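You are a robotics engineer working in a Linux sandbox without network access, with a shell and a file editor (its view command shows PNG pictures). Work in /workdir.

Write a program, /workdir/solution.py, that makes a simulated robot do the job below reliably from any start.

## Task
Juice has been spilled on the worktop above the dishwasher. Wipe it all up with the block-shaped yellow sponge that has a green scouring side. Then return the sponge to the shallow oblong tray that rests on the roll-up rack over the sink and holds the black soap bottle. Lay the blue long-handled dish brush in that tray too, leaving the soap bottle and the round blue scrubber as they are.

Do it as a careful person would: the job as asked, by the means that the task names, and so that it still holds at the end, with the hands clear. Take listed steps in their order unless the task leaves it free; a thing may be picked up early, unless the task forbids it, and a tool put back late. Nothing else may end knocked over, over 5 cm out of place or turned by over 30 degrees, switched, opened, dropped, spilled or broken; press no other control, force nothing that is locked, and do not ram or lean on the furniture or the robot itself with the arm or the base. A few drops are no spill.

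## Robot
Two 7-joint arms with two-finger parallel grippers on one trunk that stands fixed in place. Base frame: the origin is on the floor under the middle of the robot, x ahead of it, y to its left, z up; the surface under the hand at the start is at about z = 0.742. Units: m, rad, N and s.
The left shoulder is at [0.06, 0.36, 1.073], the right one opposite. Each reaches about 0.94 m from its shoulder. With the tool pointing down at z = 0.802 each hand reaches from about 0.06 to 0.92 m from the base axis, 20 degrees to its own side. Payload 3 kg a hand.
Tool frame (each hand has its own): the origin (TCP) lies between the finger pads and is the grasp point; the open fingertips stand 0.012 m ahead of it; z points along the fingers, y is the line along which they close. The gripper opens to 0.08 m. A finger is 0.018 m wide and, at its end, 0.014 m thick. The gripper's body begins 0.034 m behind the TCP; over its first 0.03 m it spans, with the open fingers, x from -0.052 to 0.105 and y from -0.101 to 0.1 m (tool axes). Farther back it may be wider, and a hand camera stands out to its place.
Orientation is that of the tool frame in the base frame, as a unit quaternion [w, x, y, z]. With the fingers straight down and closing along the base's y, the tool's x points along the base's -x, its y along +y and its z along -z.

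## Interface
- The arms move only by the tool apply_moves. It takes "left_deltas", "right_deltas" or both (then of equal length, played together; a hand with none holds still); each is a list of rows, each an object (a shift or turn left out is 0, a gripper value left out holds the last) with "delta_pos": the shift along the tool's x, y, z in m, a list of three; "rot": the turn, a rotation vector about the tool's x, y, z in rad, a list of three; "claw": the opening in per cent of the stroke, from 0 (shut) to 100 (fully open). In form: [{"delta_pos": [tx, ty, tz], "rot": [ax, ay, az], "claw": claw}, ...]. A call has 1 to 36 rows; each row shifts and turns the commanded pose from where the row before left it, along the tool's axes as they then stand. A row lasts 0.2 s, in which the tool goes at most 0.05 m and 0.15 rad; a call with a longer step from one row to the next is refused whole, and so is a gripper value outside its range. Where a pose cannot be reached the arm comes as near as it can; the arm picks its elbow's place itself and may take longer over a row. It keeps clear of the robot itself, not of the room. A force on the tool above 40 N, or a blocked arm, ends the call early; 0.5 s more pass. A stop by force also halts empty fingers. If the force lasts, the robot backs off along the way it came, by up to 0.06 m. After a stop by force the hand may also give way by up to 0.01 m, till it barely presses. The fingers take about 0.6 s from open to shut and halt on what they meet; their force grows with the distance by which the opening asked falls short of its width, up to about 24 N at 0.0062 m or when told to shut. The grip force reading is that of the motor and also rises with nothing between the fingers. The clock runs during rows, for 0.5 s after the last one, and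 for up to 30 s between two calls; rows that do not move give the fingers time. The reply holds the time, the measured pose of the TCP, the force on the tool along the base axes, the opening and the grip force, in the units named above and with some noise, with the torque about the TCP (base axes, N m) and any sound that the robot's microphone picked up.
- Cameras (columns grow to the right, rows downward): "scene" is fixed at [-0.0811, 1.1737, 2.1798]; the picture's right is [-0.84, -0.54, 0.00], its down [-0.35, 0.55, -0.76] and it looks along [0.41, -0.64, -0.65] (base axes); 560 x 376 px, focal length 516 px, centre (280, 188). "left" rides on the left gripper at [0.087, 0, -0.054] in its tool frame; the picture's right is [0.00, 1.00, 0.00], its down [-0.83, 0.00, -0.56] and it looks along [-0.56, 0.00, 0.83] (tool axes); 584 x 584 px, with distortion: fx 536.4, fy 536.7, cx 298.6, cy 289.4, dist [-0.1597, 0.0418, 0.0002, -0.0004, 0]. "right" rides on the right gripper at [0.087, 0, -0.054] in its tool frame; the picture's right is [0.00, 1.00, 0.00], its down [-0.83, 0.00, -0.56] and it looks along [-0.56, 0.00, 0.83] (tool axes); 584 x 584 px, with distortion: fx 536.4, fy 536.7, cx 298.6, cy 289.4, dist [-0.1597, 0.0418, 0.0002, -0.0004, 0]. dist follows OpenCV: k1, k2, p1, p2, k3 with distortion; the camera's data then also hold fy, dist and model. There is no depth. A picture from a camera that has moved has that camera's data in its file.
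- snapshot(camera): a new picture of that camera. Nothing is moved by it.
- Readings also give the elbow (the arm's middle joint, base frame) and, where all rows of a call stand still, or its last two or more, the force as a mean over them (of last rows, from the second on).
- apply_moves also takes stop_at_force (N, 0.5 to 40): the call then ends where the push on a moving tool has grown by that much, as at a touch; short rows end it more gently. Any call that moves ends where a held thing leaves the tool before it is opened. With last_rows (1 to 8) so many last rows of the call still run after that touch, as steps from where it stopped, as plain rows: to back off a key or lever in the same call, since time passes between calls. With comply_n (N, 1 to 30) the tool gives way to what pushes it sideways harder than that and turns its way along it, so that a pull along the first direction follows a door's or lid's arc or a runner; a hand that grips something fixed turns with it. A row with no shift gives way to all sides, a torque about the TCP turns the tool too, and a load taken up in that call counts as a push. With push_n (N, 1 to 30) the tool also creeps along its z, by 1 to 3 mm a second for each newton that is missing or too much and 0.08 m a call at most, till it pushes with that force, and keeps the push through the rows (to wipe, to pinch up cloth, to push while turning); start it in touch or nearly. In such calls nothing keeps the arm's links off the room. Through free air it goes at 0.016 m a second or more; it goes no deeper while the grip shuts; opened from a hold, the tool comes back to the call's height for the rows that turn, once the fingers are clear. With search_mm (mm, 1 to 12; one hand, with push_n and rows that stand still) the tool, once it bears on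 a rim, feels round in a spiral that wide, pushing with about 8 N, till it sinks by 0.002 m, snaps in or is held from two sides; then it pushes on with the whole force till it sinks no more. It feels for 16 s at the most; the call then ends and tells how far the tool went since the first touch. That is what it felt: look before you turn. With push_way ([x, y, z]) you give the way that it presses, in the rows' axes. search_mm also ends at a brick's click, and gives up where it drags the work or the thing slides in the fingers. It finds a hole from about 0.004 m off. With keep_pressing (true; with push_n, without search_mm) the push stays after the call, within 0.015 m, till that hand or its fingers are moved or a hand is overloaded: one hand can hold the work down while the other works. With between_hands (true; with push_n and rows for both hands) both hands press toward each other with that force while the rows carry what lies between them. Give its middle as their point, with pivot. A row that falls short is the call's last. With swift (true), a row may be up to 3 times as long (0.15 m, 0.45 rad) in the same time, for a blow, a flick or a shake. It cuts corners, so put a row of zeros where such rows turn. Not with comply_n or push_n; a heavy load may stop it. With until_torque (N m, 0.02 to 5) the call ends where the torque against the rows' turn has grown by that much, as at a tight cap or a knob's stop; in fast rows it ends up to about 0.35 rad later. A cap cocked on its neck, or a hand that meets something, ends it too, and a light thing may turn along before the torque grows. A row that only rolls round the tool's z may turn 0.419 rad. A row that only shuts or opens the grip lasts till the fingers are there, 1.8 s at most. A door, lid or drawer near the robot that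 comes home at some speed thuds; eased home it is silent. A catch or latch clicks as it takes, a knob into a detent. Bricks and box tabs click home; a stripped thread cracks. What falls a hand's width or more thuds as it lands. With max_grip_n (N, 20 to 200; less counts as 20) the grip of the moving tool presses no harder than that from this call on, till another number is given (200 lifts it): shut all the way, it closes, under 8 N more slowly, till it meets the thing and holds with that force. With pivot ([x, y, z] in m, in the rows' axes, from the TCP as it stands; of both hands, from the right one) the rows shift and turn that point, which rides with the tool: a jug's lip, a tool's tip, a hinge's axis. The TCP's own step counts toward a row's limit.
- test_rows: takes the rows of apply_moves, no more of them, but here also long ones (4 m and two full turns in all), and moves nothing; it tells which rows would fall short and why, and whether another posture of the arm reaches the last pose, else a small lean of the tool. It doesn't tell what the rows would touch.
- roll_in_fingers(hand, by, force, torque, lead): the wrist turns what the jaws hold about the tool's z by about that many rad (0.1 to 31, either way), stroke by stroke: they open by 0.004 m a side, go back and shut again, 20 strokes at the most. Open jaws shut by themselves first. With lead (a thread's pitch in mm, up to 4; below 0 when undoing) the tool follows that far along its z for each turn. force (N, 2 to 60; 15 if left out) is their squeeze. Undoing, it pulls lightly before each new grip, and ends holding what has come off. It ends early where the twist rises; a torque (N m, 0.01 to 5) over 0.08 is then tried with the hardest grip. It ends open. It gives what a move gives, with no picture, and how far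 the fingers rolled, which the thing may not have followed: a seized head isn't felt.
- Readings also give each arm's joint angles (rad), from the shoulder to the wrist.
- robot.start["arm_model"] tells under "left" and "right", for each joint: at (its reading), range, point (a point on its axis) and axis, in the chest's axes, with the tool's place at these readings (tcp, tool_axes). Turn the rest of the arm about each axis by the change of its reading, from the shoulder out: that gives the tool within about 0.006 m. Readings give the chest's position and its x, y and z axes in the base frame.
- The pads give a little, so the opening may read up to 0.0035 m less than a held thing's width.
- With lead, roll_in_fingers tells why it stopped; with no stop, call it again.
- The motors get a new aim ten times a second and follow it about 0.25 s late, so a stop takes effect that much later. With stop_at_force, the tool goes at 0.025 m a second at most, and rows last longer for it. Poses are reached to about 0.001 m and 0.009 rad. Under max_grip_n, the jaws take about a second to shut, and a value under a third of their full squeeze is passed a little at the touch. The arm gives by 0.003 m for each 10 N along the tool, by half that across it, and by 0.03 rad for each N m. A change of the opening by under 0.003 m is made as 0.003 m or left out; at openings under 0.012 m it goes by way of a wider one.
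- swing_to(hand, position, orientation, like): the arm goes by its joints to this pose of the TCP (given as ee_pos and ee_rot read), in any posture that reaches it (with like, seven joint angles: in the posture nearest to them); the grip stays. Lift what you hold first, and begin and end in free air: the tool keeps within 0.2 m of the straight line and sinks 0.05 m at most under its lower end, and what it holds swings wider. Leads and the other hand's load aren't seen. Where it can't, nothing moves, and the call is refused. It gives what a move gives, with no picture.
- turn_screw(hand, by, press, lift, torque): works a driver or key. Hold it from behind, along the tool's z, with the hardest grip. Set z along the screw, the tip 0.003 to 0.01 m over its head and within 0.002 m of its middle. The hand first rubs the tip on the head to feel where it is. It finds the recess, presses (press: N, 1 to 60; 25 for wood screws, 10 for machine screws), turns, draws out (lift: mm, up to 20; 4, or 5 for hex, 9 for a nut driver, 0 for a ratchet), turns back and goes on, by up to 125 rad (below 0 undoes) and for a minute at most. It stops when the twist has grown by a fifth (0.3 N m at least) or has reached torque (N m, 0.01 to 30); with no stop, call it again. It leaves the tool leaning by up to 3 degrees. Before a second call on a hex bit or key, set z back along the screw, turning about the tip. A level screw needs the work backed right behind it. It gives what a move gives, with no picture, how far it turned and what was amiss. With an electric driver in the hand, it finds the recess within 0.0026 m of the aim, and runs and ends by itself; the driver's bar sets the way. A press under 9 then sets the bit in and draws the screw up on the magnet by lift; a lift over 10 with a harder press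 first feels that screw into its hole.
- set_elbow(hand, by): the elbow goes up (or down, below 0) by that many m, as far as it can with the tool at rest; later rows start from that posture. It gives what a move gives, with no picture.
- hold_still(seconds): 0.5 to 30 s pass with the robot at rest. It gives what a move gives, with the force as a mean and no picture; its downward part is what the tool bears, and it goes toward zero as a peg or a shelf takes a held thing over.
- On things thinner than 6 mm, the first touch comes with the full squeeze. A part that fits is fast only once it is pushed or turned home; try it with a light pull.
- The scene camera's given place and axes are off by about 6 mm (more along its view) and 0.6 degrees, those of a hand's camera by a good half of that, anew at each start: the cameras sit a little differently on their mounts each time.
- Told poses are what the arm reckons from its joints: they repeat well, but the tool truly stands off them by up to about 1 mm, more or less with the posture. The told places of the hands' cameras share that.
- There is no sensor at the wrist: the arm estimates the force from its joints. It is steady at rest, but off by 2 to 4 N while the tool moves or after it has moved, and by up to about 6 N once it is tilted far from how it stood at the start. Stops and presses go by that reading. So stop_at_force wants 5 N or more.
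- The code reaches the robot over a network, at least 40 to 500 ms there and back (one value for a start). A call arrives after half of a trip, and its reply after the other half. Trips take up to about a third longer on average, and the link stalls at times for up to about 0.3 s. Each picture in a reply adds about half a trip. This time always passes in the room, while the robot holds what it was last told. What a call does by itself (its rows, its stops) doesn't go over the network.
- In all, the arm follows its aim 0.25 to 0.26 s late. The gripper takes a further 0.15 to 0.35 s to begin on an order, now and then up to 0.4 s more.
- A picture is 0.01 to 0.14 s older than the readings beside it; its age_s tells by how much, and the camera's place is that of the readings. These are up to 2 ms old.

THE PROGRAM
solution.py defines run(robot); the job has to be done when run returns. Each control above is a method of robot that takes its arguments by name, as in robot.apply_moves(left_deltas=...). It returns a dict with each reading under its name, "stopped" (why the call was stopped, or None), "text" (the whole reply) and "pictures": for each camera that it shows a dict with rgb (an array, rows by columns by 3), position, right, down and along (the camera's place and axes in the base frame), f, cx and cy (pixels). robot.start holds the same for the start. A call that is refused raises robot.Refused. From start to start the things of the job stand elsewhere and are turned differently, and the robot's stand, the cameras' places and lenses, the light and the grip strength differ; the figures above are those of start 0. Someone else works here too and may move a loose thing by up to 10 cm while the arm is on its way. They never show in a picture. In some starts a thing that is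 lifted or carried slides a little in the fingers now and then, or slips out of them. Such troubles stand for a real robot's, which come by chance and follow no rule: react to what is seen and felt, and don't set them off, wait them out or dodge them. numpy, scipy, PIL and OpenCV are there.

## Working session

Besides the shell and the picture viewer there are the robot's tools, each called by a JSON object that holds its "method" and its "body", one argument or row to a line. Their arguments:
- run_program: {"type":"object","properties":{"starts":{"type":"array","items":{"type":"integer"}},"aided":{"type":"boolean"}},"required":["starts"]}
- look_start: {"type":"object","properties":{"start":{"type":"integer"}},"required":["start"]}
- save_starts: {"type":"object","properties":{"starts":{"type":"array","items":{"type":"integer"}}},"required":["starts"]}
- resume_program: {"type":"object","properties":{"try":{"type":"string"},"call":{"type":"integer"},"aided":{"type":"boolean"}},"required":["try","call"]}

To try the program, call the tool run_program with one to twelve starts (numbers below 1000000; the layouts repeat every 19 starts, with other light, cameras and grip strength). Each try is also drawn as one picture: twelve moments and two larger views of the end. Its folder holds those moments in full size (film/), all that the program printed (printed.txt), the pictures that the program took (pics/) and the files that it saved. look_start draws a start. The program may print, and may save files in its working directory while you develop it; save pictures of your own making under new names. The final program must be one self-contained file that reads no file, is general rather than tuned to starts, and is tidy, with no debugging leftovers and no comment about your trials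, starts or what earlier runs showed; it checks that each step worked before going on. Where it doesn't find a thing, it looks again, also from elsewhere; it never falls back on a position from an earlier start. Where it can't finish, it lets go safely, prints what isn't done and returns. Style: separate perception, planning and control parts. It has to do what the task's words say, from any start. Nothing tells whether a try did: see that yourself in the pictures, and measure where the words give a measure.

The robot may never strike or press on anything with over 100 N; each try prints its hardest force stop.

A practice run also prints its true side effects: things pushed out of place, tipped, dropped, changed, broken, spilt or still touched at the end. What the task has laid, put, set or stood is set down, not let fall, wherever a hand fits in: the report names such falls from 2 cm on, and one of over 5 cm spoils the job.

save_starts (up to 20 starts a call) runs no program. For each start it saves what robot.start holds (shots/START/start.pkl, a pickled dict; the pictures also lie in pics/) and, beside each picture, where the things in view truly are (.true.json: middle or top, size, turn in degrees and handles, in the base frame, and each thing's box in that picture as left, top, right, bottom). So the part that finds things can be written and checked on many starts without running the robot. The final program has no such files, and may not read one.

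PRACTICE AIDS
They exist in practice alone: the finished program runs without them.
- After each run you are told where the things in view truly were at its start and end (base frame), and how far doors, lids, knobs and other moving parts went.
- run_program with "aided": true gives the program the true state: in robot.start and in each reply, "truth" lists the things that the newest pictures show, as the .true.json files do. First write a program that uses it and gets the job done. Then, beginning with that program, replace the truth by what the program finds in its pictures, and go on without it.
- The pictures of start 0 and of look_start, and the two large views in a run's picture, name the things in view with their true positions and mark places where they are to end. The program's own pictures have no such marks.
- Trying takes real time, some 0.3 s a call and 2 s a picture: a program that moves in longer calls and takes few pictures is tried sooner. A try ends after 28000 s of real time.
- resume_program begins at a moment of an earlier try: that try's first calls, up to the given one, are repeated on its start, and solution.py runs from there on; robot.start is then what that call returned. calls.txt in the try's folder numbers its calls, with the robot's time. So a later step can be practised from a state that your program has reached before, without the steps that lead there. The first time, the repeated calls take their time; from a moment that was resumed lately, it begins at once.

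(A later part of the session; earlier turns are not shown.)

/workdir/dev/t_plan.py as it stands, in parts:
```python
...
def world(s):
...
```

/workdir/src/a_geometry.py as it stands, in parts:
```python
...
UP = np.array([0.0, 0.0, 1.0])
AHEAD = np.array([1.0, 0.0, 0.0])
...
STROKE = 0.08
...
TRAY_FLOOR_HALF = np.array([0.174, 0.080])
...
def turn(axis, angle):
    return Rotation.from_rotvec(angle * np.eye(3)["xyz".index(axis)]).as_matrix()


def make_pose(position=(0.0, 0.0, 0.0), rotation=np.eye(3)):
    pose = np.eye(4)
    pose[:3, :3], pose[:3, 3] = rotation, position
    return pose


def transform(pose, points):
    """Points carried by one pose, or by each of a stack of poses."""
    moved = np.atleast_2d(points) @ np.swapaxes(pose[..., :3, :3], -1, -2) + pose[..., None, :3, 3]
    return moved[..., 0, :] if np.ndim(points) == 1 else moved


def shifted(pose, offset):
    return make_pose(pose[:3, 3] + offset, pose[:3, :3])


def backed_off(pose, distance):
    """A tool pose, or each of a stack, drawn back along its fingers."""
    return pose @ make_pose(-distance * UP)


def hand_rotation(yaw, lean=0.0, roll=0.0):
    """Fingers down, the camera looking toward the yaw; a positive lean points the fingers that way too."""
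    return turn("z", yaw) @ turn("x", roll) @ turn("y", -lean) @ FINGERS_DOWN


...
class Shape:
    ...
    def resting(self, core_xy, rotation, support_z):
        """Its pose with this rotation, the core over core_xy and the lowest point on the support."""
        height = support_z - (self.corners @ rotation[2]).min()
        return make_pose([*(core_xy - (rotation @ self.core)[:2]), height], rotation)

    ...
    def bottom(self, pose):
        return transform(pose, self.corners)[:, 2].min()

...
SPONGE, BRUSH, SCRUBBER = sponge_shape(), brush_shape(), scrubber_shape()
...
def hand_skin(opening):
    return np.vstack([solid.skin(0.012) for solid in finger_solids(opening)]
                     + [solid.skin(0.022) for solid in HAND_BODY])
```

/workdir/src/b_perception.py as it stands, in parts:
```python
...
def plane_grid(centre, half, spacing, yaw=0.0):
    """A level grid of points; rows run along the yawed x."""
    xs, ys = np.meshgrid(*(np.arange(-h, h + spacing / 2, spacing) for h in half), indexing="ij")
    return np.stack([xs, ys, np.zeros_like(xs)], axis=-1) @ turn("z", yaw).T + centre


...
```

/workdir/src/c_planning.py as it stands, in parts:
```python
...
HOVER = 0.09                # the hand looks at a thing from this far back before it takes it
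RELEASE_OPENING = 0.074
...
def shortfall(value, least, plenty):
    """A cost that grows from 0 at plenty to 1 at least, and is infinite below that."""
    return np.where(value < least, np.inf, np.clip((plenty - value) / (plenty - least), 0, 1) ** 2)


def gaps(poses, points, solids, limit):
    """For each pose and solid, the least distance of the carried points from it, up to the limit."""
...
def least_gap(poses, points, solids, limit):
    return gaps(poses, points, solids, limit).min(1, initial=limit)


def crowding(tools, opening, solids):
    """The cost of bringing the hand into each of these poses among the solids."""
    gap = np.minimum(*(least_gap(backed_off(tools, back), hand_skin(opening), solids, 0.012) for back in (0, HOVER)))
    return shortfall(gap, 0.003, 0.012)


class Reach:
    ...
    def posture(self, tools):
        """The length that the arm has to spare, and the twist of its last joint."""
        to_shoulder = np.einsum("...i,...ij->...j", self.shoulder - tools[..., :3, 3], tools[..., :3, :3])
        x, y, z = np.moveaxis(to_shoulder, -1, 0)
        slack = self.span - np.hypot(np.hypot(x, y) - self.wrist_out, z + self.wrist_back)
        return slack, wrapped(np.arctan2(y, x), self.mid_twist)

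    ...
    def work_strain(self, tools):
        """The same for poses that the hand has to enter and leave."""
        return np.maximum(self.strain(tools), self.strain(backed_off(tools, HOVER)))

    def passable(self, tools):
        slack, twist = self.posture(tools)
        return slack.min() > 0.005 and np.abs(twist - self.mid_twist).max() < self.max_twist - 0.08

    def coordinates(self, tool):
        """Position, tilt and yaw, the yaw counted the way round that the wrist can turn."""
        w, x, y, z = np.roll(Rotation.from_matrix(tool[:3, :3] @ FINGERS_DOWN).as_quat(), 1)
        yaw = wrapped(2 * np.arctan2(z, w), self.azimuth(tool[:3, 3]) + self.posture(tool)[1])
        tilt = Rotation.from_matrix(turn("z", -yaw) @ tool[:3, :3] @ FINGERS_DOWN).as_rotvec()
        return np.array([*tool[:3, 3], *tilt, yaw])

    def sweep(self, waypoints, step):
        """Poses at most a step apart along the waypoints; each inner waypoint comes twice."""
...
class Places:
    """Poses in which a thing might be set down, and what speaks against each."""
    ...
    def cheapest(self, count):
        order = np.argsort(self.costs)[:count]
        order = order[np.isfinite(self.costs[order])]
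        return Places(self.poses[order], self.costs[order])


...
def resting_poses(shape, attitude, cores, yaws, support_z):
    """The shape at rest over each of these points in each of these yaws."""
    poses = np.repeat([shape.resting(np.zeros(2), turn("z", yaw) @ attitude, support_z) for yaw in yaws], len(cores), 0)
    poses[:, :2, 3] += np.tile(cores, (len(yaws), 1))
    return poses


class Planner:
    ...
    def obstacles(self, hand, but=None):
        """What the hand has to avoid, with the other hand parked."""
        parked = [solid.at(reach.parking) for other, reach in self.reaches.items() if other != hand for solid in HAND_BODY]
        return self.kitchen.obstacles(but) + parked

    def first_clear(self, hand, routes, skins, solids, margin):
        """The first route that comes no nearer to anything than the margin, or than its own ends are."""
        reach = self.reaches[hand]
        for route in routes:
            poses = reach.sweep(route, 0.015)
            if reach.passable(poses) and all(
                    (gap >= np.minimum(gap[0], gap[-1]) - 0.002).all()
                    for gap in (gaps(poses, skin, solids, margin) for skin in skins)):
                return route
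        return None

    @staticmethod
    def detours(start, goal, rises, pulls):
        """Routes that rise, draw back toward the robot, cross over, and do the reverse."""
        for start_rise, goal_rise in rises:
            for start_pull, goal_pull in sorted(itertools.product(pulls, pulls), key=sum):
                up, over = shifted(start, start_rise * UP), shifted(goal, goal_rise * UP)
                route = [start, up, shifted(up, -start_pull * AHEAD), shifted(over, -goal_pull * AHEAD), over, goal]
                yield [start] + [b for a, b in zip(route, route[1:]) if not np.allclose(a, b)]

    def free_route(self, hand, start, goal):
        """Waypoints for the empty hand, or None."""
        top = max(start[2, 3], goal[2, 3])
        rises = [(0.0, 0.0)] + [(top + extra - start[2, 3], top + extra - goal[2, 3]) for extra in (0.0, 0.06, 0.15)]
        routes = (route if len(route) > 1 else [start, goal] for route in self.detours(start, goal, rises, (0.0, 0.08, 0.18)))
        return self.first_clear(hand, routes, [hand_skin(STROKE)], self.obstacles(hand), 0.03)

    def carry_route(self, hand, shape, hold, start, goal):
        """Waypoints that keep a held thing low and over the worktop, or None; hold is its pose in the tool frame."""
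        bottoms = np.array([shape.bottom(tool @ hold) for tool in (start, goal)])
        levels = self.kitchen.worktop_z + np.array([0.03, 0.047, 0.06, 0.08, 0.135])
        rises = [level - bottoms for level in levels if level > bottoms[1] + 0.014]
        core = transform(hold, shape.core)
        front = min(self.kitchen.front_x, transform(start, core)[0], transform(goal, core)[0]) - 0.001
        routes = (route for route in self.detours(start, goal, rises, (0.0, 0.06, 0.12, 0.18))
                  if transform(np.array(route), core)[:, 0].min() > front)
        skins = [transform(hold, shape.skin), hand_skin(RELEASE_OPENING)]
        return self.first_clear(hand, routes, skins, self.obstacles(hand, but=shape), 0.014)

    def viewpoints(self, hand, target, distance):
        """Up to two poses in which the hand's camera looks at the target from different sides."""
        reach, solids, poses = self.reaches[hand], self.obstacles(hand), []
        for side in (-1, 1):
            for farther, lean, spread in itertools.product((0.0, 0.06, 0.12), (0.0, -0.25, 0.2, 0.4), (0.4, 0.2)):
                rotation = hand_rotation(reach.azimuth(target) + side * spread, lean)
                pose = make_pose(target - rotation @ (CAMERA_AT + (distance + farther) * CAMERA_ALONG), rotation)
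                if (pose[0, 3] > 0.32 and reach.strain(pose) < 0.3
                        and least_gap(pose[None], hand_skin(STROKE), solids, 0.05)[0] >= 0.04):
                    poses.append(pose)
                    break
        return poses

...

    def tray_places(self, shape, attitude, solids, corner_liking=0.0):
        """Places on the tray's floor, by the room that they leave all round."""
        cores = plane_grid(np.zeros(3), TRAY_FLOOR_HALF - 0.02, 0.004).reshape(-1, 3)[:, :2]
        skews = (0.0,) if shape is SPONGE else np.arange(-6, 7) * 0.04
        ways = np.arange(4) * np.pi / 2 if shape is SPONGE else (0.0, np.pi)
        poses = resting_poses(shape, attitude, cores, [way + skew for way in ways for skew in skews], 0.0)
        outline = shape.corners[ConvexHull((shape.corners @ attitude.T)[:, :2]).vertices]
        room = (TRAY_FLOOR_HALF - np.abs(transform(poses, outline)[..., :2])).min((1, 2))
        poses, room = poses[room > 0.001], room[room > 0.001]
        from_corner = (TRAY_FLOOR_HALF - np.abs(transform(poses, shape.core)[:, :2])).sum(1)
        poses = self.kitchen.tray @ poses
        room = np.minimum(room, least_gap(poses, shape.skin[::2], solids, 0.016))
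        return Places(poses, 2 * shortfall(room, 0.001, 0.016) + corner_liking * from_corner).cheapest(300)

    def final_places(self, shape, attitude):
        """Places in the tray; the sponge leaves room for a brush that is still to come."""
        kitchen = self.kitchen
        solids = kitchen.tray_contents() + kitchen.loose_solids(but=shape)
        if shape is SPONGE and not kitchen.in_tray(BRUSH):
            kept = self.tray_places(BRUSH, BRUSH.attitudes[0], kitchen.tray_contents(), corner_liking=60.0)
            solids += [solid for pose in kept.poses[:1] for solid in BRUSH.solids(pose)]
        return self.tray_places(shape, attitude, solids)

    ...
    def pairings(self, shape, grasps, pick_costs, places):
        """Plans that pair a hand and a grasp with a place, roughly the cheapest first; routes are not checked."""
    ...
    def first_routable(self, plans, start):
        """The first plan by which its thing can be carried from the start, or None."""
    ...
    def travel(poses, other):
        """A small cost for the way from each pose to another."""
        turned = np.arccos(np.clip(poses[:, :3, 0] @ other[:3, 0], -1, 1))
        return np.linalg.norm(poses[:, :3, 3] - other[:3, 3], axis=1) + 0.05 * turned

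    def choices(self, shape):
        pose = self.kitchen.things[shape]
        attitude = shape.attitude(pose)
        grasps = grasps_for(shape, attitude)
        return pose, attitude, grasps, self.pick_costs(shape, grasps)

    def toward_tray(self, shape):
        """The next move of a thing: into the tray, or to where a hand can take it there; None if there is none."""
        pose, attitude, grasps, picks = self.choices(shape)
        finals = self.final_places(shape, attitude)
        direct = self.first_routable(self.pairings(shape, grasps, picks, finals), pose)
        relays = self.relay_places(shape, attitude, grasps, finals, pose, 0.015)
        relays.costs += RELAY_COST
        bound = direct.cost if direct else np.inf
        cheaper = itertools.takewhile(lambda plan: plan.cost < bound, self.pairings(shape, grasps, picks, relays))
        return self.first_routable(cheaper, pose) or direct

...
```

```bash
cd /workdir && sed -i 's/least_gap(poses, shape.skin\[::2\], solids, 0.016)/least_gap(poses, shape.skin, solids, 0.016)/' src/c_planning.py && python3 - <<'E'
import sys; sys.path.insert(0,'dev'); sys.argv=['x']
from t_plan import *
print(len(SPONGE.skin),len(BRUSH.skin),len(hand_skin(0.08)))
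k,P,off=world(6)
k.things[SPONGE]=k.tray@make_pose((-0.11,0.024,0.014)); k.things[BRUSH]=BRUSH.resting(np.array([0.619,0.068]),np.eye(3),0.915)
pose,att,gr,picks=P.choices(BRUSH); fin=P.final_places(BRUSH,att)
print(len(gr),len(fin.costs),fin.costs[:10])
for i,p in enumerate(itertools.islice(P.pairings(BRUSH,gr,picks,fin),14)):
    G=p.grasp.pose; T=p.goal@G; r=P.reaches[p.hand]
    print(p.hand,round(p.cost,2),G[[0,2],3],r.coordinates(T),r.posture(T),r.posture(backed_off(T,HOVER))[0],bool(P.carry_route(p.hand,BRUSH,np.linalg.inv(G),pose@G,T)))
for l in (0,.15,.3):
    T=fin.poses[0]@make_pose((0.045,0,0.052),hand_rotation(0,l)); print(l,r.posture(T),r.posture(backed_off(T,HOVER)),r.work_strain(T),crowding(T[None],0.074,k.obstacles(BRUSH)),gaps(T[None],hand_skin(0.074),k.obstacles(BRUSH),0.05))
E
```

```text
108 266 504
323 258 [0.632 0.721 0.735 0.735 0.744 0.744 0.744 0.744 0.744 0.744]
right 1.08 [0.045 0.052] [ 0.816 -0.201  0.984 -0.    -0.15  -0.    -0.01 ] (np.float64(0.05555701515832667), np.float64(-0.22313839244460665)) 0.04869504261372626 False
right 1.09 [0.045 0.052] [ 0.816 -0.203  0.984 -0.    -0.15  -0.    -0.05 ] (np.float64(0.05566199205462086), np.float64(-0.2620689376145786)) 0.04865410146657423 False
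right 1.09 [0.045 0.052] [ 0.82  -0.201  0.984  0.    -0.15   0.    -0.01 ] (np.float64(0.051672470736742304), np.float64(-0.2221874638254242)) 0.04492971325841222 False
right 1.09 [0.045 0.052] [ 0.816 -0.205  0.984  0.    -0.15   0.    -0.09 ] (np.float64(0.05578313993667128), np.float64(-0.30099693550536566)) 0.04860650751302131 True
right 1.1 [0.045 0.052] [ 0.82  -0.203  0.984  0.    -0.15   0.    -0.05 ] (np.float64(0.05177716622208861), np.float64(-0.26112564129703486)) 0.04488913542630679 False
right 1.11 [0.045 0.052] [ 0.82  -0.205  0.984  0.    -0.15   0.    -0.09 ] (np.float64(0.05189806112036166), np.float64(-0.30006120130415326)) 0.04484193604712294 True
right 1.14 [0.045 0.052] [ 0.824 -0.203  0.984  0.    -0.15   0.    -0.05 ] (np.float64(0.047891075091749946), np.float64(-0.2601920123617685)) 0.04112156484142859 False
right 1.15 [0.045 0.052] [ 0.824 -0.205  0.984  0.    -0.15   0.    -0.09 ] (np.float64(0.048011718299325934), np.float64(-0.2991350621563713)) 0.04107475444323616 True
right 1.19 [0.045 0.052] [ 0.824 -0.201  0.984 -0.    -0.15  -0.    -0.01 ] (np.float64(0.047786659387863195), np.float64(-0.22124627613125147)) 0.0411617846534329 False
right 1.2 [0.045 0.052] [ 0.828 -0.203  0.984  0.    -0.15   0.    -0.05 ] (np.float64(0.044003739180275), np.float64(-0.2592679045549233)) 0.03735143156348952 True
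right 1.2 [0.045 0.052] [ 0.828 -0.204  0.984  0.    -0.15   0.    -0.09 ] (np.float64(0.044124131993686144), np.float64(-0.2982183727973746)) 0.037305004658784946 True
right 1.22 [0.045 0.052] [ 0.828 -0.201  0.984 -0.    -0.15  -0.    -0.01 ] (np.float64(0.0438996016306501), np.float64(-0.22031468209383398)) 0.03739129854822776 False
right 1.27 [0.045 0.052] [ 0.832 -0.203  0.984 -0.    -0.15  -0.    -0.05 ] (np.float64(0.04011517856810787), np.float64(-0.2583531745254364)) 0.033578776579033076 True
right 1.28 [0.045 0.052] [ 0.832 -0.204  0.984  0.    -0.15   0.    -0.09 ] (np.float64(0.04023532228674076), np.float64(-0.2973109908483216)) 0.033532727783742944 True
0 (np.float64(-0.04501541204973136), np.float64(-0.27800747175325036)) (np.float64(-0.06393595376473582), np.float64(-0.27800747175325036)) inf [inf] [[ 0.05   0.05   0.043  0.05   0.05   0.05   0.025  0.05   0.05   0.05
  -0.008 -0.006  0.033]]
0.15 (np.float64(-0.014326172025446504), np.float64(-0.2855114893085213)) (np.float64(-0.0195233732862371), np.float64(-0.2855114893085213)) inf [inf] [[ 0.05   0.05   0.041  0.05   0.05   0.05   0.023  0.05   0.05   0.05
  -0.009 -0.003  0.033]]
0.3 (np.float64(0.014207787011359718), np.float64(-0.2999584608534418)) (np.float64(0.023579478125095532), np.float64(-0.2999584608534418)) 0.9171720999802125 [inf] [[ 0.05   0.05   0.041  0.05   0.05   0.044  0.023  0.05   0.05   0.05
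  -0.01   0.002  0.025]]
```

```bash
cd /workdir && python3 - <<'E'
p=open('src/c_planning.py').read()
old=p[p.index('    def first_clear'):p.index('    def viewpoints')]
new='''    def first_clear(self, hand, routes, skins, solids, margin):
        """The first route that comes no nearer to anything than the margin, or than its own ends are."""
        reach = self.reaches[hand]
        for route in routes:
            poses = reach.sweep(route, 0.015)
            if reach.passable(poses) and all(
                    (gap >= np.minimum(gap[0], gap[-1]) - 0.002).all()
                    for gap in (gaps(poses, skin, solids, margin) for skin in skins)):
                return route
        return None

    @staticmethod
    def detours(start, goal, rises, pulls):
        """Routes that rise, draw back toward the robot, cross over, and do the reverse."""
        pairs = sorted(itertools.product(pulls, pulls), key=lambda pair: np.linalg.norm(pair, axis=1).sum())
        for (start_rise, goal_rise), (start_pull, goal_pull) in itertools.product(rises, pairs):
            up, over = shifted(start, start_rise * UP), shifted(goal, goal_rise * UP)
            inner = [up, shifted(up, start_pull), shifted(over, goal_pull), over]
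            yield [start, *(pose for before, pose in zip([start, *inner], inner)
                            if not np.allclose(pose, before) and not np.allclose(pose, goal)), goal]

    def free_route(self, hand, start, goal):
        """Waypoints for the empty hand, or None."""
        heights = np.array([start[2, 3], goal[2, 3]])
        rises = [(0.0, 0.0)] + [heights.max() + extra - heights for extra in (0.0, 0.06, 0.15)]
        routes = self.detours(start, goal, rises, [-pull * AHEAD for pull in (0.0, 0.08, 0.18)])
        return self.first_clear(hand, routes, [hand_skin(STROKE)], self.obstacles(hand), 0.03)

    def carry_route(self, hand, shape, hold, start, goal):
        """Waypoints that keep a held thing low and over the worktop, or None; hold is its pose in the tool frame."""
        bottoms = np.array([shape.bottom(tool @ hold) for tool in (start, goal)])
        levels = self.kitchen.worktop_z + np.array([0.03, 0.047, 0.06, 0.08, 0.135])
        rises = [level - bottoms for level in levels if level > bottoms[1] + 0.014]
        pulls = [(0.0, 0.0, 0.0), (-0.06, 0.0, 0.0), (-0.12, -0.015, 0.0), (-0.12, 0.015, 0.0), (-0.2, 0.0, 0.0)]
        core = transform(hold, shape.core)
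        front = min(self.kitchen.front_x, transform(start, core)[0], transform(goal, core)[0]) - 0.001
        routes = (route for route in self.detours(start, goal, rises, pulls)
                  if transform(np.array(route), core)[:, 0].min() > front)
        skins = [transform(hold, shape.skin), hand_skin(RELEASE_OPENING)]
        return self.first_clear(hand, routes, skins, self.obstacles(hand, but=shape), 0.014)

'''
p=p.replace(old,new)
p=p.replace('TRAY_FLOOR_HALF - 0.02, 0.004)','TRAY_FLOOR_HALF - 0.02, 0.003)')
p=p.replace('''        from_corner = (TRAY_FLOOR_HALF - np.abs(transform(poses, shape.core)[:, :2])).sum(1)
''','''        along, across, _ = transform(poses, shape.core).T
        from_corner = TRAY_FLOOR_HALF.sum() + along - np.abs(across)
''')
p=p.replace('''"""Places on the tray's floor, by the room that they leave all round."""''','''"""Places on the tray's floor, by the room that they leave all round and their nearness to a front corner."""''')
p=p.replace("corner_liking=0.0):","corner_liking=2.0):")
p=p.replace('''        direct = self.first_routable(self.pairings(shape, grasps, picks, finals), pose)
''','''        from_here = Places(finals.poses, finals.costs + self.travel(finals.poses, pose))
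        direct = self.first_routable(self.pairings(shape, grasps, picks, from_here), pose)
''')
open('src/c_planning.py','w').write(p)
E
time python3 dev/t_plan.py 0 1 2 3 4 5 6 7 8 9 10 11 12 13 14 15 16 17 18 2>&1 | cut -c1-140
```

```text
0 True
   wipe sponge l site [0.    0.011] tilt [ 0.   -0.15] yaw -1.5 -> top [0.652 0.068] 180 cost 2.6 lvl 0.030 n4 wyaw 180 n6 7.7s
   sponge r site [0.    0.007] tilt [0. 0.] yaw -0.0 -> TRAY [-0.106  0.027] -178 cost 1.5 lvl 0.047 n4 5.8s
   dish b l site [0.045 0.052] tilt [-0.   -0.45] yaw 0.4 -> TRAY [-0.136 -0.042] -5 cost 2.3 lvl 0.060 n6 6.1s
1 True
   wipe sponge l site [0.    0.007] tilt [0. 0.] yaw -1.5 -> top [0.652 0.018] 180 cost 2.2 lvl 0.030 n4 wyaw 150 n6 6.0s
   sponge r site [0.    0.007] tilt [0. 0.] yaw -0.0 -> TRAY [-0.106  0.027] -178 cost 1.5 lvl 0.047 n4 5.5s
   dish b l site [0.045 0.052] tilt [ 0.   -0.15] yaw 0.7 -> top [0.619 0.018] 0 cost 3.4 lvl 0.030 n4 6.0s
   dish b r site [0.07 0.05] tilt [0.15 0.  ] yaw -0.0 -> TRAY [-0.136 -0.042] -5 cost 1.8 lvl 0.060 n6 12.7s
2 True
   wipe sponge l site [0.    0.011] tilt [0. 0.] yaw -1.5 -> top [0.602 0.118] 180 cost 3.0 lvl 0.030 n4 wyaw 180 n6 7.0s
   sponge l site [0.    0.007] tilt [0. 0.] yaw -0.0 -> TRAY [-0.106  0.027] -178 cost 1.5 lvl 0.047 n4 5.5s
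   dish b l site [0.045 0.052] tilt [ 0.   -0.15] yaw 1.6 -> TRAY [-0.136 -0.042] -5 cost 1.9 lvl 0.060 n5 6.0s
3 True
   wipe sponge l site [0.    0.007] tilt [ 0.   -0.15] yaw -1.5 -> top [0.592 0.018] -150 cost 2.9 lvl 0.030 n4 wyaw 180 n6 6.1s
   sponge r site [0.    0.007] tilt [0. 0.] yaw 0.5 -> TRAY [-0.106  0.027] -178 cost 1.5 lvl 0.047 n4 5.4s
   dish b l site [0.045 0.052] tilt [0. 0.] yaw -1.3 -> top [0.619 0.018] 0 cost 3.2 lvl 0.030 n4 5.8s
   dish b r site [0.07 0.05] tilt [0.15 0.  ] yaw -0.0 -> TRAY [-0.136 -0.042] -5 cost 1.8 lvl 0.060 n6 13.8s
4 True
   wipe sponge l site [0.    0.007] tilt [0. 0.] yaw -1.5 -> top [0.422 0.118] 150 cost 2.4 lvl 0.030 n4 wyaw 180 n6 7.8s
   sponge l site [0.    0.007] tilt [0. 0.] yaw -0.5 -> TRAY [-0.106  0.027] -178 cost 1.6 lvl 0.047 n4 6.4s
   dish b l site [0.045 0.052] tilt [ 0.   -0.15] yaw -0.9 -> TRAY [-0.136 -0.042] -5 cost 1.5 lvl 0.060 n6 6.1s
5 True
   wipe sponge l site [0.    0.007] tilt [0. 0.] yaw -1.5 -> top [0.422 0.068] 150 cost 2.4 lvl 0.030 n4 wyaw 150 n6 6.4s
   sponge l site [0.    0.007] tilt [0. 0.] yaw -0.5 -> TRAY [-0.106  0.027] -178 cost 1.6 lvl 0.047 n4 6.2s
   dish b l site [0.045 0.052] tilt [ 0.  -0.3] yaw -1.0 -> TRAY [-0.136 -0.042] -5 cost 1.9 lvl 0.060 n5 6.4s
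6 True
   wipe sponge l site [0.    0.007] tilt [0. 0.] yaw -1.5 -> top [0.622 0.068] 150 cost 2.7 lvl 0.030 n4 wyaw 180 n6 6.6s
   sponge r site [0.    0.007] tilt [ 0.   -0.15] yaw -0.5 -> TRAY [-0.106  0.027] -178 cost 2.0 lvl 0.047 n4 6.5s
   dish b l site [0.004 0.047] tilt [-0.  -0.6] yaw -0.1 -> top [0.619 0.068] 0 cost 5.4 lvl 0.030 n4 6.2s
   dish b r site [0.045 0.052] tilt [ 0.   -0.15] yaw 0.0 -> TRAY [-0.136 -0.042] -5 cost 1.4 lvl 0.060 n5 6.4s
7 True
   wipe sponge l site [0.    0.007] tilt [0. 0.] yaw -1.5 -> top [0.652 0.018] 180 cost 2.2 lvl 0.030 n4 wyaw 150 n6 6.4s
   sponge r site [0.    0.007] tilt [0. 0.] yaw -0.0 -> TRAY [-0.106  0.027] -178 cost 1.5 lvl 0.047 n4 6.7s
   dish b l site [0.045 0.052] tilt [0. 0.] yaw -0.2 -> top [0.652 0.015] 90 cost 3.7 lvl 0.030 n4 6.1s
   dish b r site [0.045 0.052] tilt [0. 0.] yaw 1.6 -> top [0.619 0.017] 30 cost 2.9 lvl 0.030 n4 17.7s
   dish b r site [0.07 0.05] tilt [ 0.15 -0.  ] yaw 0.5 -> TRAY [-0.136 -0.042] -5 cost 1.9 lvl 0.060 n6 14.5s
8 True
   wipe sponge l site [0.    0.011] tilt [-0.    0.15] yaw 1.6 -> top [0.652 0.068] 0 cost 2.6 lvl 0.030 n4 wyaw 0 n6 7.7s
   sponge r site [0.    0.007] tilt [0. 0.] yaw 0.0 -> TRAY [-0.112  0.024] 2 cost 1.3 lvl 0.047 n4 6.3s
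   dish b l site [0.045 0.052] tilt [ 0.   -0.45] yaw 0.5 -> TRAY [-0.136 -0.045] -5 cost 2.5 lvl 0.060 n6 6.1s
9 True
   wipe sponge l site [0.    0.007] tilt [0. 0.] yaw -1.5 -> top [0.652 0.018] 180 cost 2.2 lvl 0.030 n4 wyaw 150 n6 6.3s
   sponge r site [0.    0.007] tilt [0. 0.] yaw -0.0 -> TRAY [-0.106  0.027] -178 cost 1.5 lvl 0.047 n4 6.7s
   dish b l site [0.045 0.052] tilt [0. 0.] yaw 0.4 -> top [0.619 0.018] 0 cost 3.1 lvl 0.030 n4 8.2s
   dish b r site [0.07 0.05] tilt [0.15 0.  ] yaw -0.0 -> TRAY [-0.136 -0.042] -5 cost 1.8 lvl 0.060 n6 14.0s
10 True
   wipe sponge l site [0.    0.007] tilt [0. 0.] yaw -1.5 -> top [0.372 0.068] 150 cost 2.4 lvl 0.030 n4 wyaw 150 n6 6.6s
   sponge l site [0.    0.007] tilt [0. 0.] yaw -0.5 -> TRAY [-0.106  0.027] -178 cost 1.6 lvl 0.047 n4 5.9s
   dish b l site [0.045 0.052] tilt [ 0.   -0.15] yaw 1.0 -> TRAY [-0.136 -0.042] -5 cost 1.6 lvl 0.060 n5 7.4s
11 True
   wipe sponge l site [0.    0.007] tilt [0. 0.] yaw -1.5 -> top [0.622 0.068] 150 cost 2.7 lvl 0.030 n4 wyaw 180 n6 6.9s
   sponge r site [0.    0.007] tilt [ 0.   -0.15] yaw -0.5 -> TRAY [-0.106  0.027] -178 cost 2.0 lvl 0.047 n4 5.9s
   dish b l site [0.07 0.05] tilt [ 0.   -0.45] yaw -0.8 -> top [0.592 0.065] 90 cost 5.5 lvl 0.030 n4 5.6s
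   dish b r site [0.045 0.052] tilt [ 0.   -0.15] yaw 1.6 -> TRAY [-0.136 -0.042] -5 cost 1.5 lvl 0.060 n5 5.6s
12 True
   wipe sponge l site [0.    0.007] tilt [0. 0.] yaw -1.5 -> top [0.472 0.018] 150 cost 2.4 lvl 0.030 n4 wyaw 150 n6 5.9s
   sponge r site [0.    0.007] tilt [0. 0.] yaw -0.5 -> TRAY [-0.106  0.027] -178 cost 1.6 lvl 0.047 n4 5.5s
   dish b r site [0.045 0.052] tilt [-0.    0.45] yaw 2.5 -> TRAY [-0.136 -0.042] -5 cost 2.7 lvl 0.060 n6 10.1s
13 True
   wipe sponge l site [0.    0.007] tilt [0. 0.] yaw -1.5 -> top [0.522 0.018] 180 cost 2.3 lvl 0.030 n4 wyaw 150 n6 7.8s
   sponge r site [0.    0.007] tilt [0. 0.] yaw -0.0 -> TRAY [-0.106  0.027] -178 cost 1.5 lvl 0.047 n4 6.6s
   dish b l site [0.045 0.052] tilt [ 0.  -0.3] yaw 0.7 -> TRAY [-0.136 -0.042] -5 cost 1.9 lvl 0.060 n6 7.1s
14 True
   wipe sponge l site [0.    0.007] tilt [0. 0.] yaw -1.5 -> top [0.422 0.018] 150 cost 2.7 lvl 0.030 n4 wyaw 180 n6 7.3s
   sponge r site [0.    0.007] tilt [0. 0.] yaw 2.6 -> TRAY [-0.112  0.024] 2 cost 1.6 lvl 0.047 n4 6.4s
   dish b r site [0.045 0.052] tilt [0. 0.] yaw 1.3 -> TRAY [-0.1   -0.045] -5 cost 2.1 lvl 0.047 n6 6.5s
15 True
   wipe sponge l site [0.    0.007] tilt [0. 0.] yaw -1.5 -> top [0.622 0.068] 150 cost 2.7 lvl 0.030 n4 wyaw 180 n6 6.6s
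   sponge r site [0.    0.007] tilt [-0.   -0.15] yaw -0.5 -> TRAY [-0.106  0.027] -178 cost 2.0 lvl 0.047 n4 5.4s
   dish b l site [0.004 0.047] tilt [-0.   -0.45] yaw -0.2 -> top [0.619 0.068] 0 cost 5.3 lvl 0.030 n4 5.9s
   dish b r site [0.045 0.052] tilt [ 0.   -0.15] yaw 0.0 -> TRAY [-0.136 -0.042] -5 cost 1.4 lvl 0.060 n5 6.7s
16 True
   wipe sponge l site [0.    0.007] tilt [0. 0.] yaw -1.5 -> top [0.472 0.228] -150 cost 2.8 lvl 0.030 n4 wyaw 150 n6 7.4s
   sponge r site [0.    0.007] tilt [0. 0.] yaw 0.5 -> TRAY [-0.106  0.027] -178 cost 1.7 lvl 0.047 n5 6.0s
   dish b r site [0.045 0.052] tilt [0. 0.] yaw 0.7 -> top [0.619 0.017] 30 cost 2.9 lvl 0.030 n4 17.1s
   dish b r site [0.07 0.05] tilt [ 0.15 -0.  ] yaw 0.5 -> TRAY [-0.136 -0.042] -5 cost 1.9 lvl 0.060 n6 14.9s
17 True
   wipe sponge l site [0.    0.007] tilt [0. 0.] yaw -1.5 -> top [0.472 0.018] 150 cost 2.4 lvl 0.030 n4 wyaw 150 n6 7.7s
   sponge r site [0.    0.007] tilt [0. 0.] yaw -0.5 -> TRAY [-0.106  0.027] -178 cost 1.6 lvl 0.047 n4 5.8s
   dish b r site [0.045 0.052] tilt [ 0.15 -0.3 ] yaw -0.3 -> TRAY [-0.136 -0.042] -5 cost 2.0 lvl 0.060 n6 5.8s
18 True
   wipe sponge l site [0.    0.007] tilt [0. 0.] yaw -1.5 -> top [0.652 0.018] 180 cost 2.2 lvl 0.030 n4 wyaw 180 n6 6.1s
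   sponge r site [0.    0.007] tilt [0. 0.] yaw -0.0 -> TRAY [-0.106  0.027] -178 cost 1.5 lvl 0.047 n4 5.4s
   dish b l site [0.045 0.052] tilt [0. 0.] yaw 1.5 -> top [0.619 0.018] 0 cost 3.5 lvl 0.030 n4 5.3s
   dish b r site [0.07 0.05] tilt [0.15 0.  ] yaw 0.0 -> TRAY [-0.136 -0.042] -5 cost 1.8 lvl 0.060 n6 14.7s
real	8m19.738s
user	7m38.708s
sys	1m37.305s
```

```bash
cd /workdir && python3 - <<'E'
p=open('src/c_planning.py').read()
old=p[p.index('    def tray_places'):p.index('    def final_places')]
new='''    def tray_places(self, shape, attitude, solids, corner_liking=2.0):
        """Places on the tray's floor, by the room that they leave all round and their nearness to a front corner."""
        cores = plane_grid(np.zeros(3), TRAY_FLOOR_HALF - 0.02, 0.003).reshape(-1, 3)[:, :2]
        skews = (0.0,) if shape is SPONGE else np.arange(-6, 7) * 0.04
        ways = np.arange(4) * np.pi / 2 if shape is SPONGE else (0.0, np.pi)
        poses, rooms = [], []
        for way, skew in itertools.product(ways, skews):
            outline = ((shape.corners - shape.core) @ (turn("z", way + skew) @ attitude).T)[:, :2]
            room = (TRAY_FLOOR_HALF - np.maximum(cores + outline.max(0), -cores - outline.min(0))).min(1)
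            poses.append(resting_poses(shape, attitude, cores[room > 0], [way + skew], 0.0))
            rooms.append(room[room > 0])
        poses, room = np.concatenate(poses), np.concatenate(rooms)
        for skin, count in ((shape.skin[::16], 3000), (shape.skin, 300)):
            room = np.minimum(room, least_gap(self.kitchen.tray @ poses, skin, solids, 0.016))
            along, across, _ = transform(poses, shape.core).T
            costs = 2 * shortfall(room, 0.001, 0.016) + corner_liking * (TRAY_FLOOR_HALF.sum() + along - np.abs(across))
            keep = np.argsort(costs)[:count]
            poses, room, costs = poses[keep], room[keep], costs[keep]
        return Places(self.kitchen.tray @ poses, costs).cheapest(len(costs))

'''
p=p.replace(old,new)
open('src/c_planning.py','w').write(p)
E
python3 - <<'E'
import sys; sys.path.insert(0,'/workdir/dev'); sys.argv=['x']
import os; os.chdir('/workdir')
from t_plan import *
k,P,off=world(1)
k.things[SPONGE]=k.tray@make_pose((-0.106,0.027,0.014)); k.things[BRUSH]=BRUSH.resting(np.array([0.616,0.018]),np.eye(3),0.915)
t=time.time();pose,att,gr,picks=P.choices(BRUSH); print(time.time()-t); fin=P.final_places(BRUSH,att); print(time.time()-t)
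for i,p in enumerate(itertools.islice(P.pairings(BRUSH,gr,picks,fin),4)):
    G=p.grasp.pose; T=p.goal@G; r=P.reaches[p.hand]; t=time.time()
    print(p.hand,round(p.cost,2),G[[0,2],3],r.coordinates(T),r.posture(T),bool(P.carry_route(p.hand,BRUSH,np.linalg.inv(G),pose@G,T)),time.time()-t)
    S=pose@G
    route=[S,shifted(S,0.06*UP),shifted(S,[-0.12,0,0.06]),shifted(T,[-0.12,-0.015,0.043]),shifted(T,0.043*UP),T]
    ps=r.sweep(route,0.015); print(r.passable(ps))
    for skin in (transform(np.linalg.inv(G),BRUSH.skin),hand_skin(0.074)):
        g=gaps(ps,skin,P.obstacles(p.hand,BRUSH),0.014); print((g.min(0)-np.minimum(g[0],g[-1]))*1e3,g.argmin(0),len(g))
E
```

```text
0.10460162162780762
0.9468104839324951
right 0.83 [0.045 0.052] [ 0.667 -0.251  0.984  0.     0.    -0.    -0.05 ] (np.float64(0.17741187109344836), np.float64(-0.22764845188828886)) False 0.3295166492462158
True
[ 0.    0.    0.    0.    0.    0.    0.    0.    0.    0.   -2.36  0.
  0.    0.    0.    0.  ] [ 0  0 48  0  0 47 47  0  0  0 46  0 46  0  0  0] 49
[0. 0. 0. 0. 0. 0. 0. 0. 0. 0. 0. 0. 0. 0. 0. 0.] [ 0  0  0  0  0  0  0  0  0  0  0  0 48  0  0  0] 49
right 0.83 [0.045 0.052] [ 0.667 -0.253  0.984  0.     0.     0.    -0.09 ] (np.float64(0.177811708428942), np.float64(-0.26500730430932995)) True 0.11549806594848633
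True
[0. 0. 0. 0. 0. 0. 0. 0. 0. 0. 0. 0. 0. 0. 0. 0.] [ 0  0 49  0  0 48 48  0  0  0  0  0 47  0  0  0] 50
[0. 0. 0. 0. 0. 0. 0. 0. 0. 0. 0. 0. 0. 0. 0. 0.] [ 0  0  0  0  0  0  0  0  0  0  0  0 49  0  0  0] 50
right 0.83 [0.045 0.052] [ 0.67  -0.251  0.984  0.     0.    -0.    -0.05 ] (np.float64(0.17451487283953437), np.float64(-0.22693663725314872)) False 0.32154130935668945
True
[ 0.    0.    0.    0.    0.    0.    0.    0.    0.    0.   -2.36  0.
  0.    0.    0.    0.  ] [ 0  0 48  0  0  0 47  0  0  0 46  0 46  0  0  0] 49
[0. 0. 0. 0. 0. 0. 0. 0. 0. 0. 0. 0. 0. 0. 0. 0.] [ 0  0  0  0  0  0  0  0  0  0  0  0 48  0  0  0] 49
right 0.84 [0.045 0.052] [ 0.67  -0.253  0.984  0.     0.    -0.    -0.09 ] (np.float64(0.17491369270816204), np.float64(-0.2643076715473214)) True 0.11625933647155762
True
[0. 0. 0. 0. 0. 0. 0. 0. 0. 0. 0. 0. 0. 0. 0. 0.] [ 0  0 49  0  0  0 48  0  0  0  0  0 47  0  0  0] 50
[0. 0. 0. 0. 0. 0. 0. 0. 0. 0. 0. 0. 0. 0. 0. 0.] [ 0  0  0  0  0  0  0  0  0  0  0  0 49  0  0  0] 50
```

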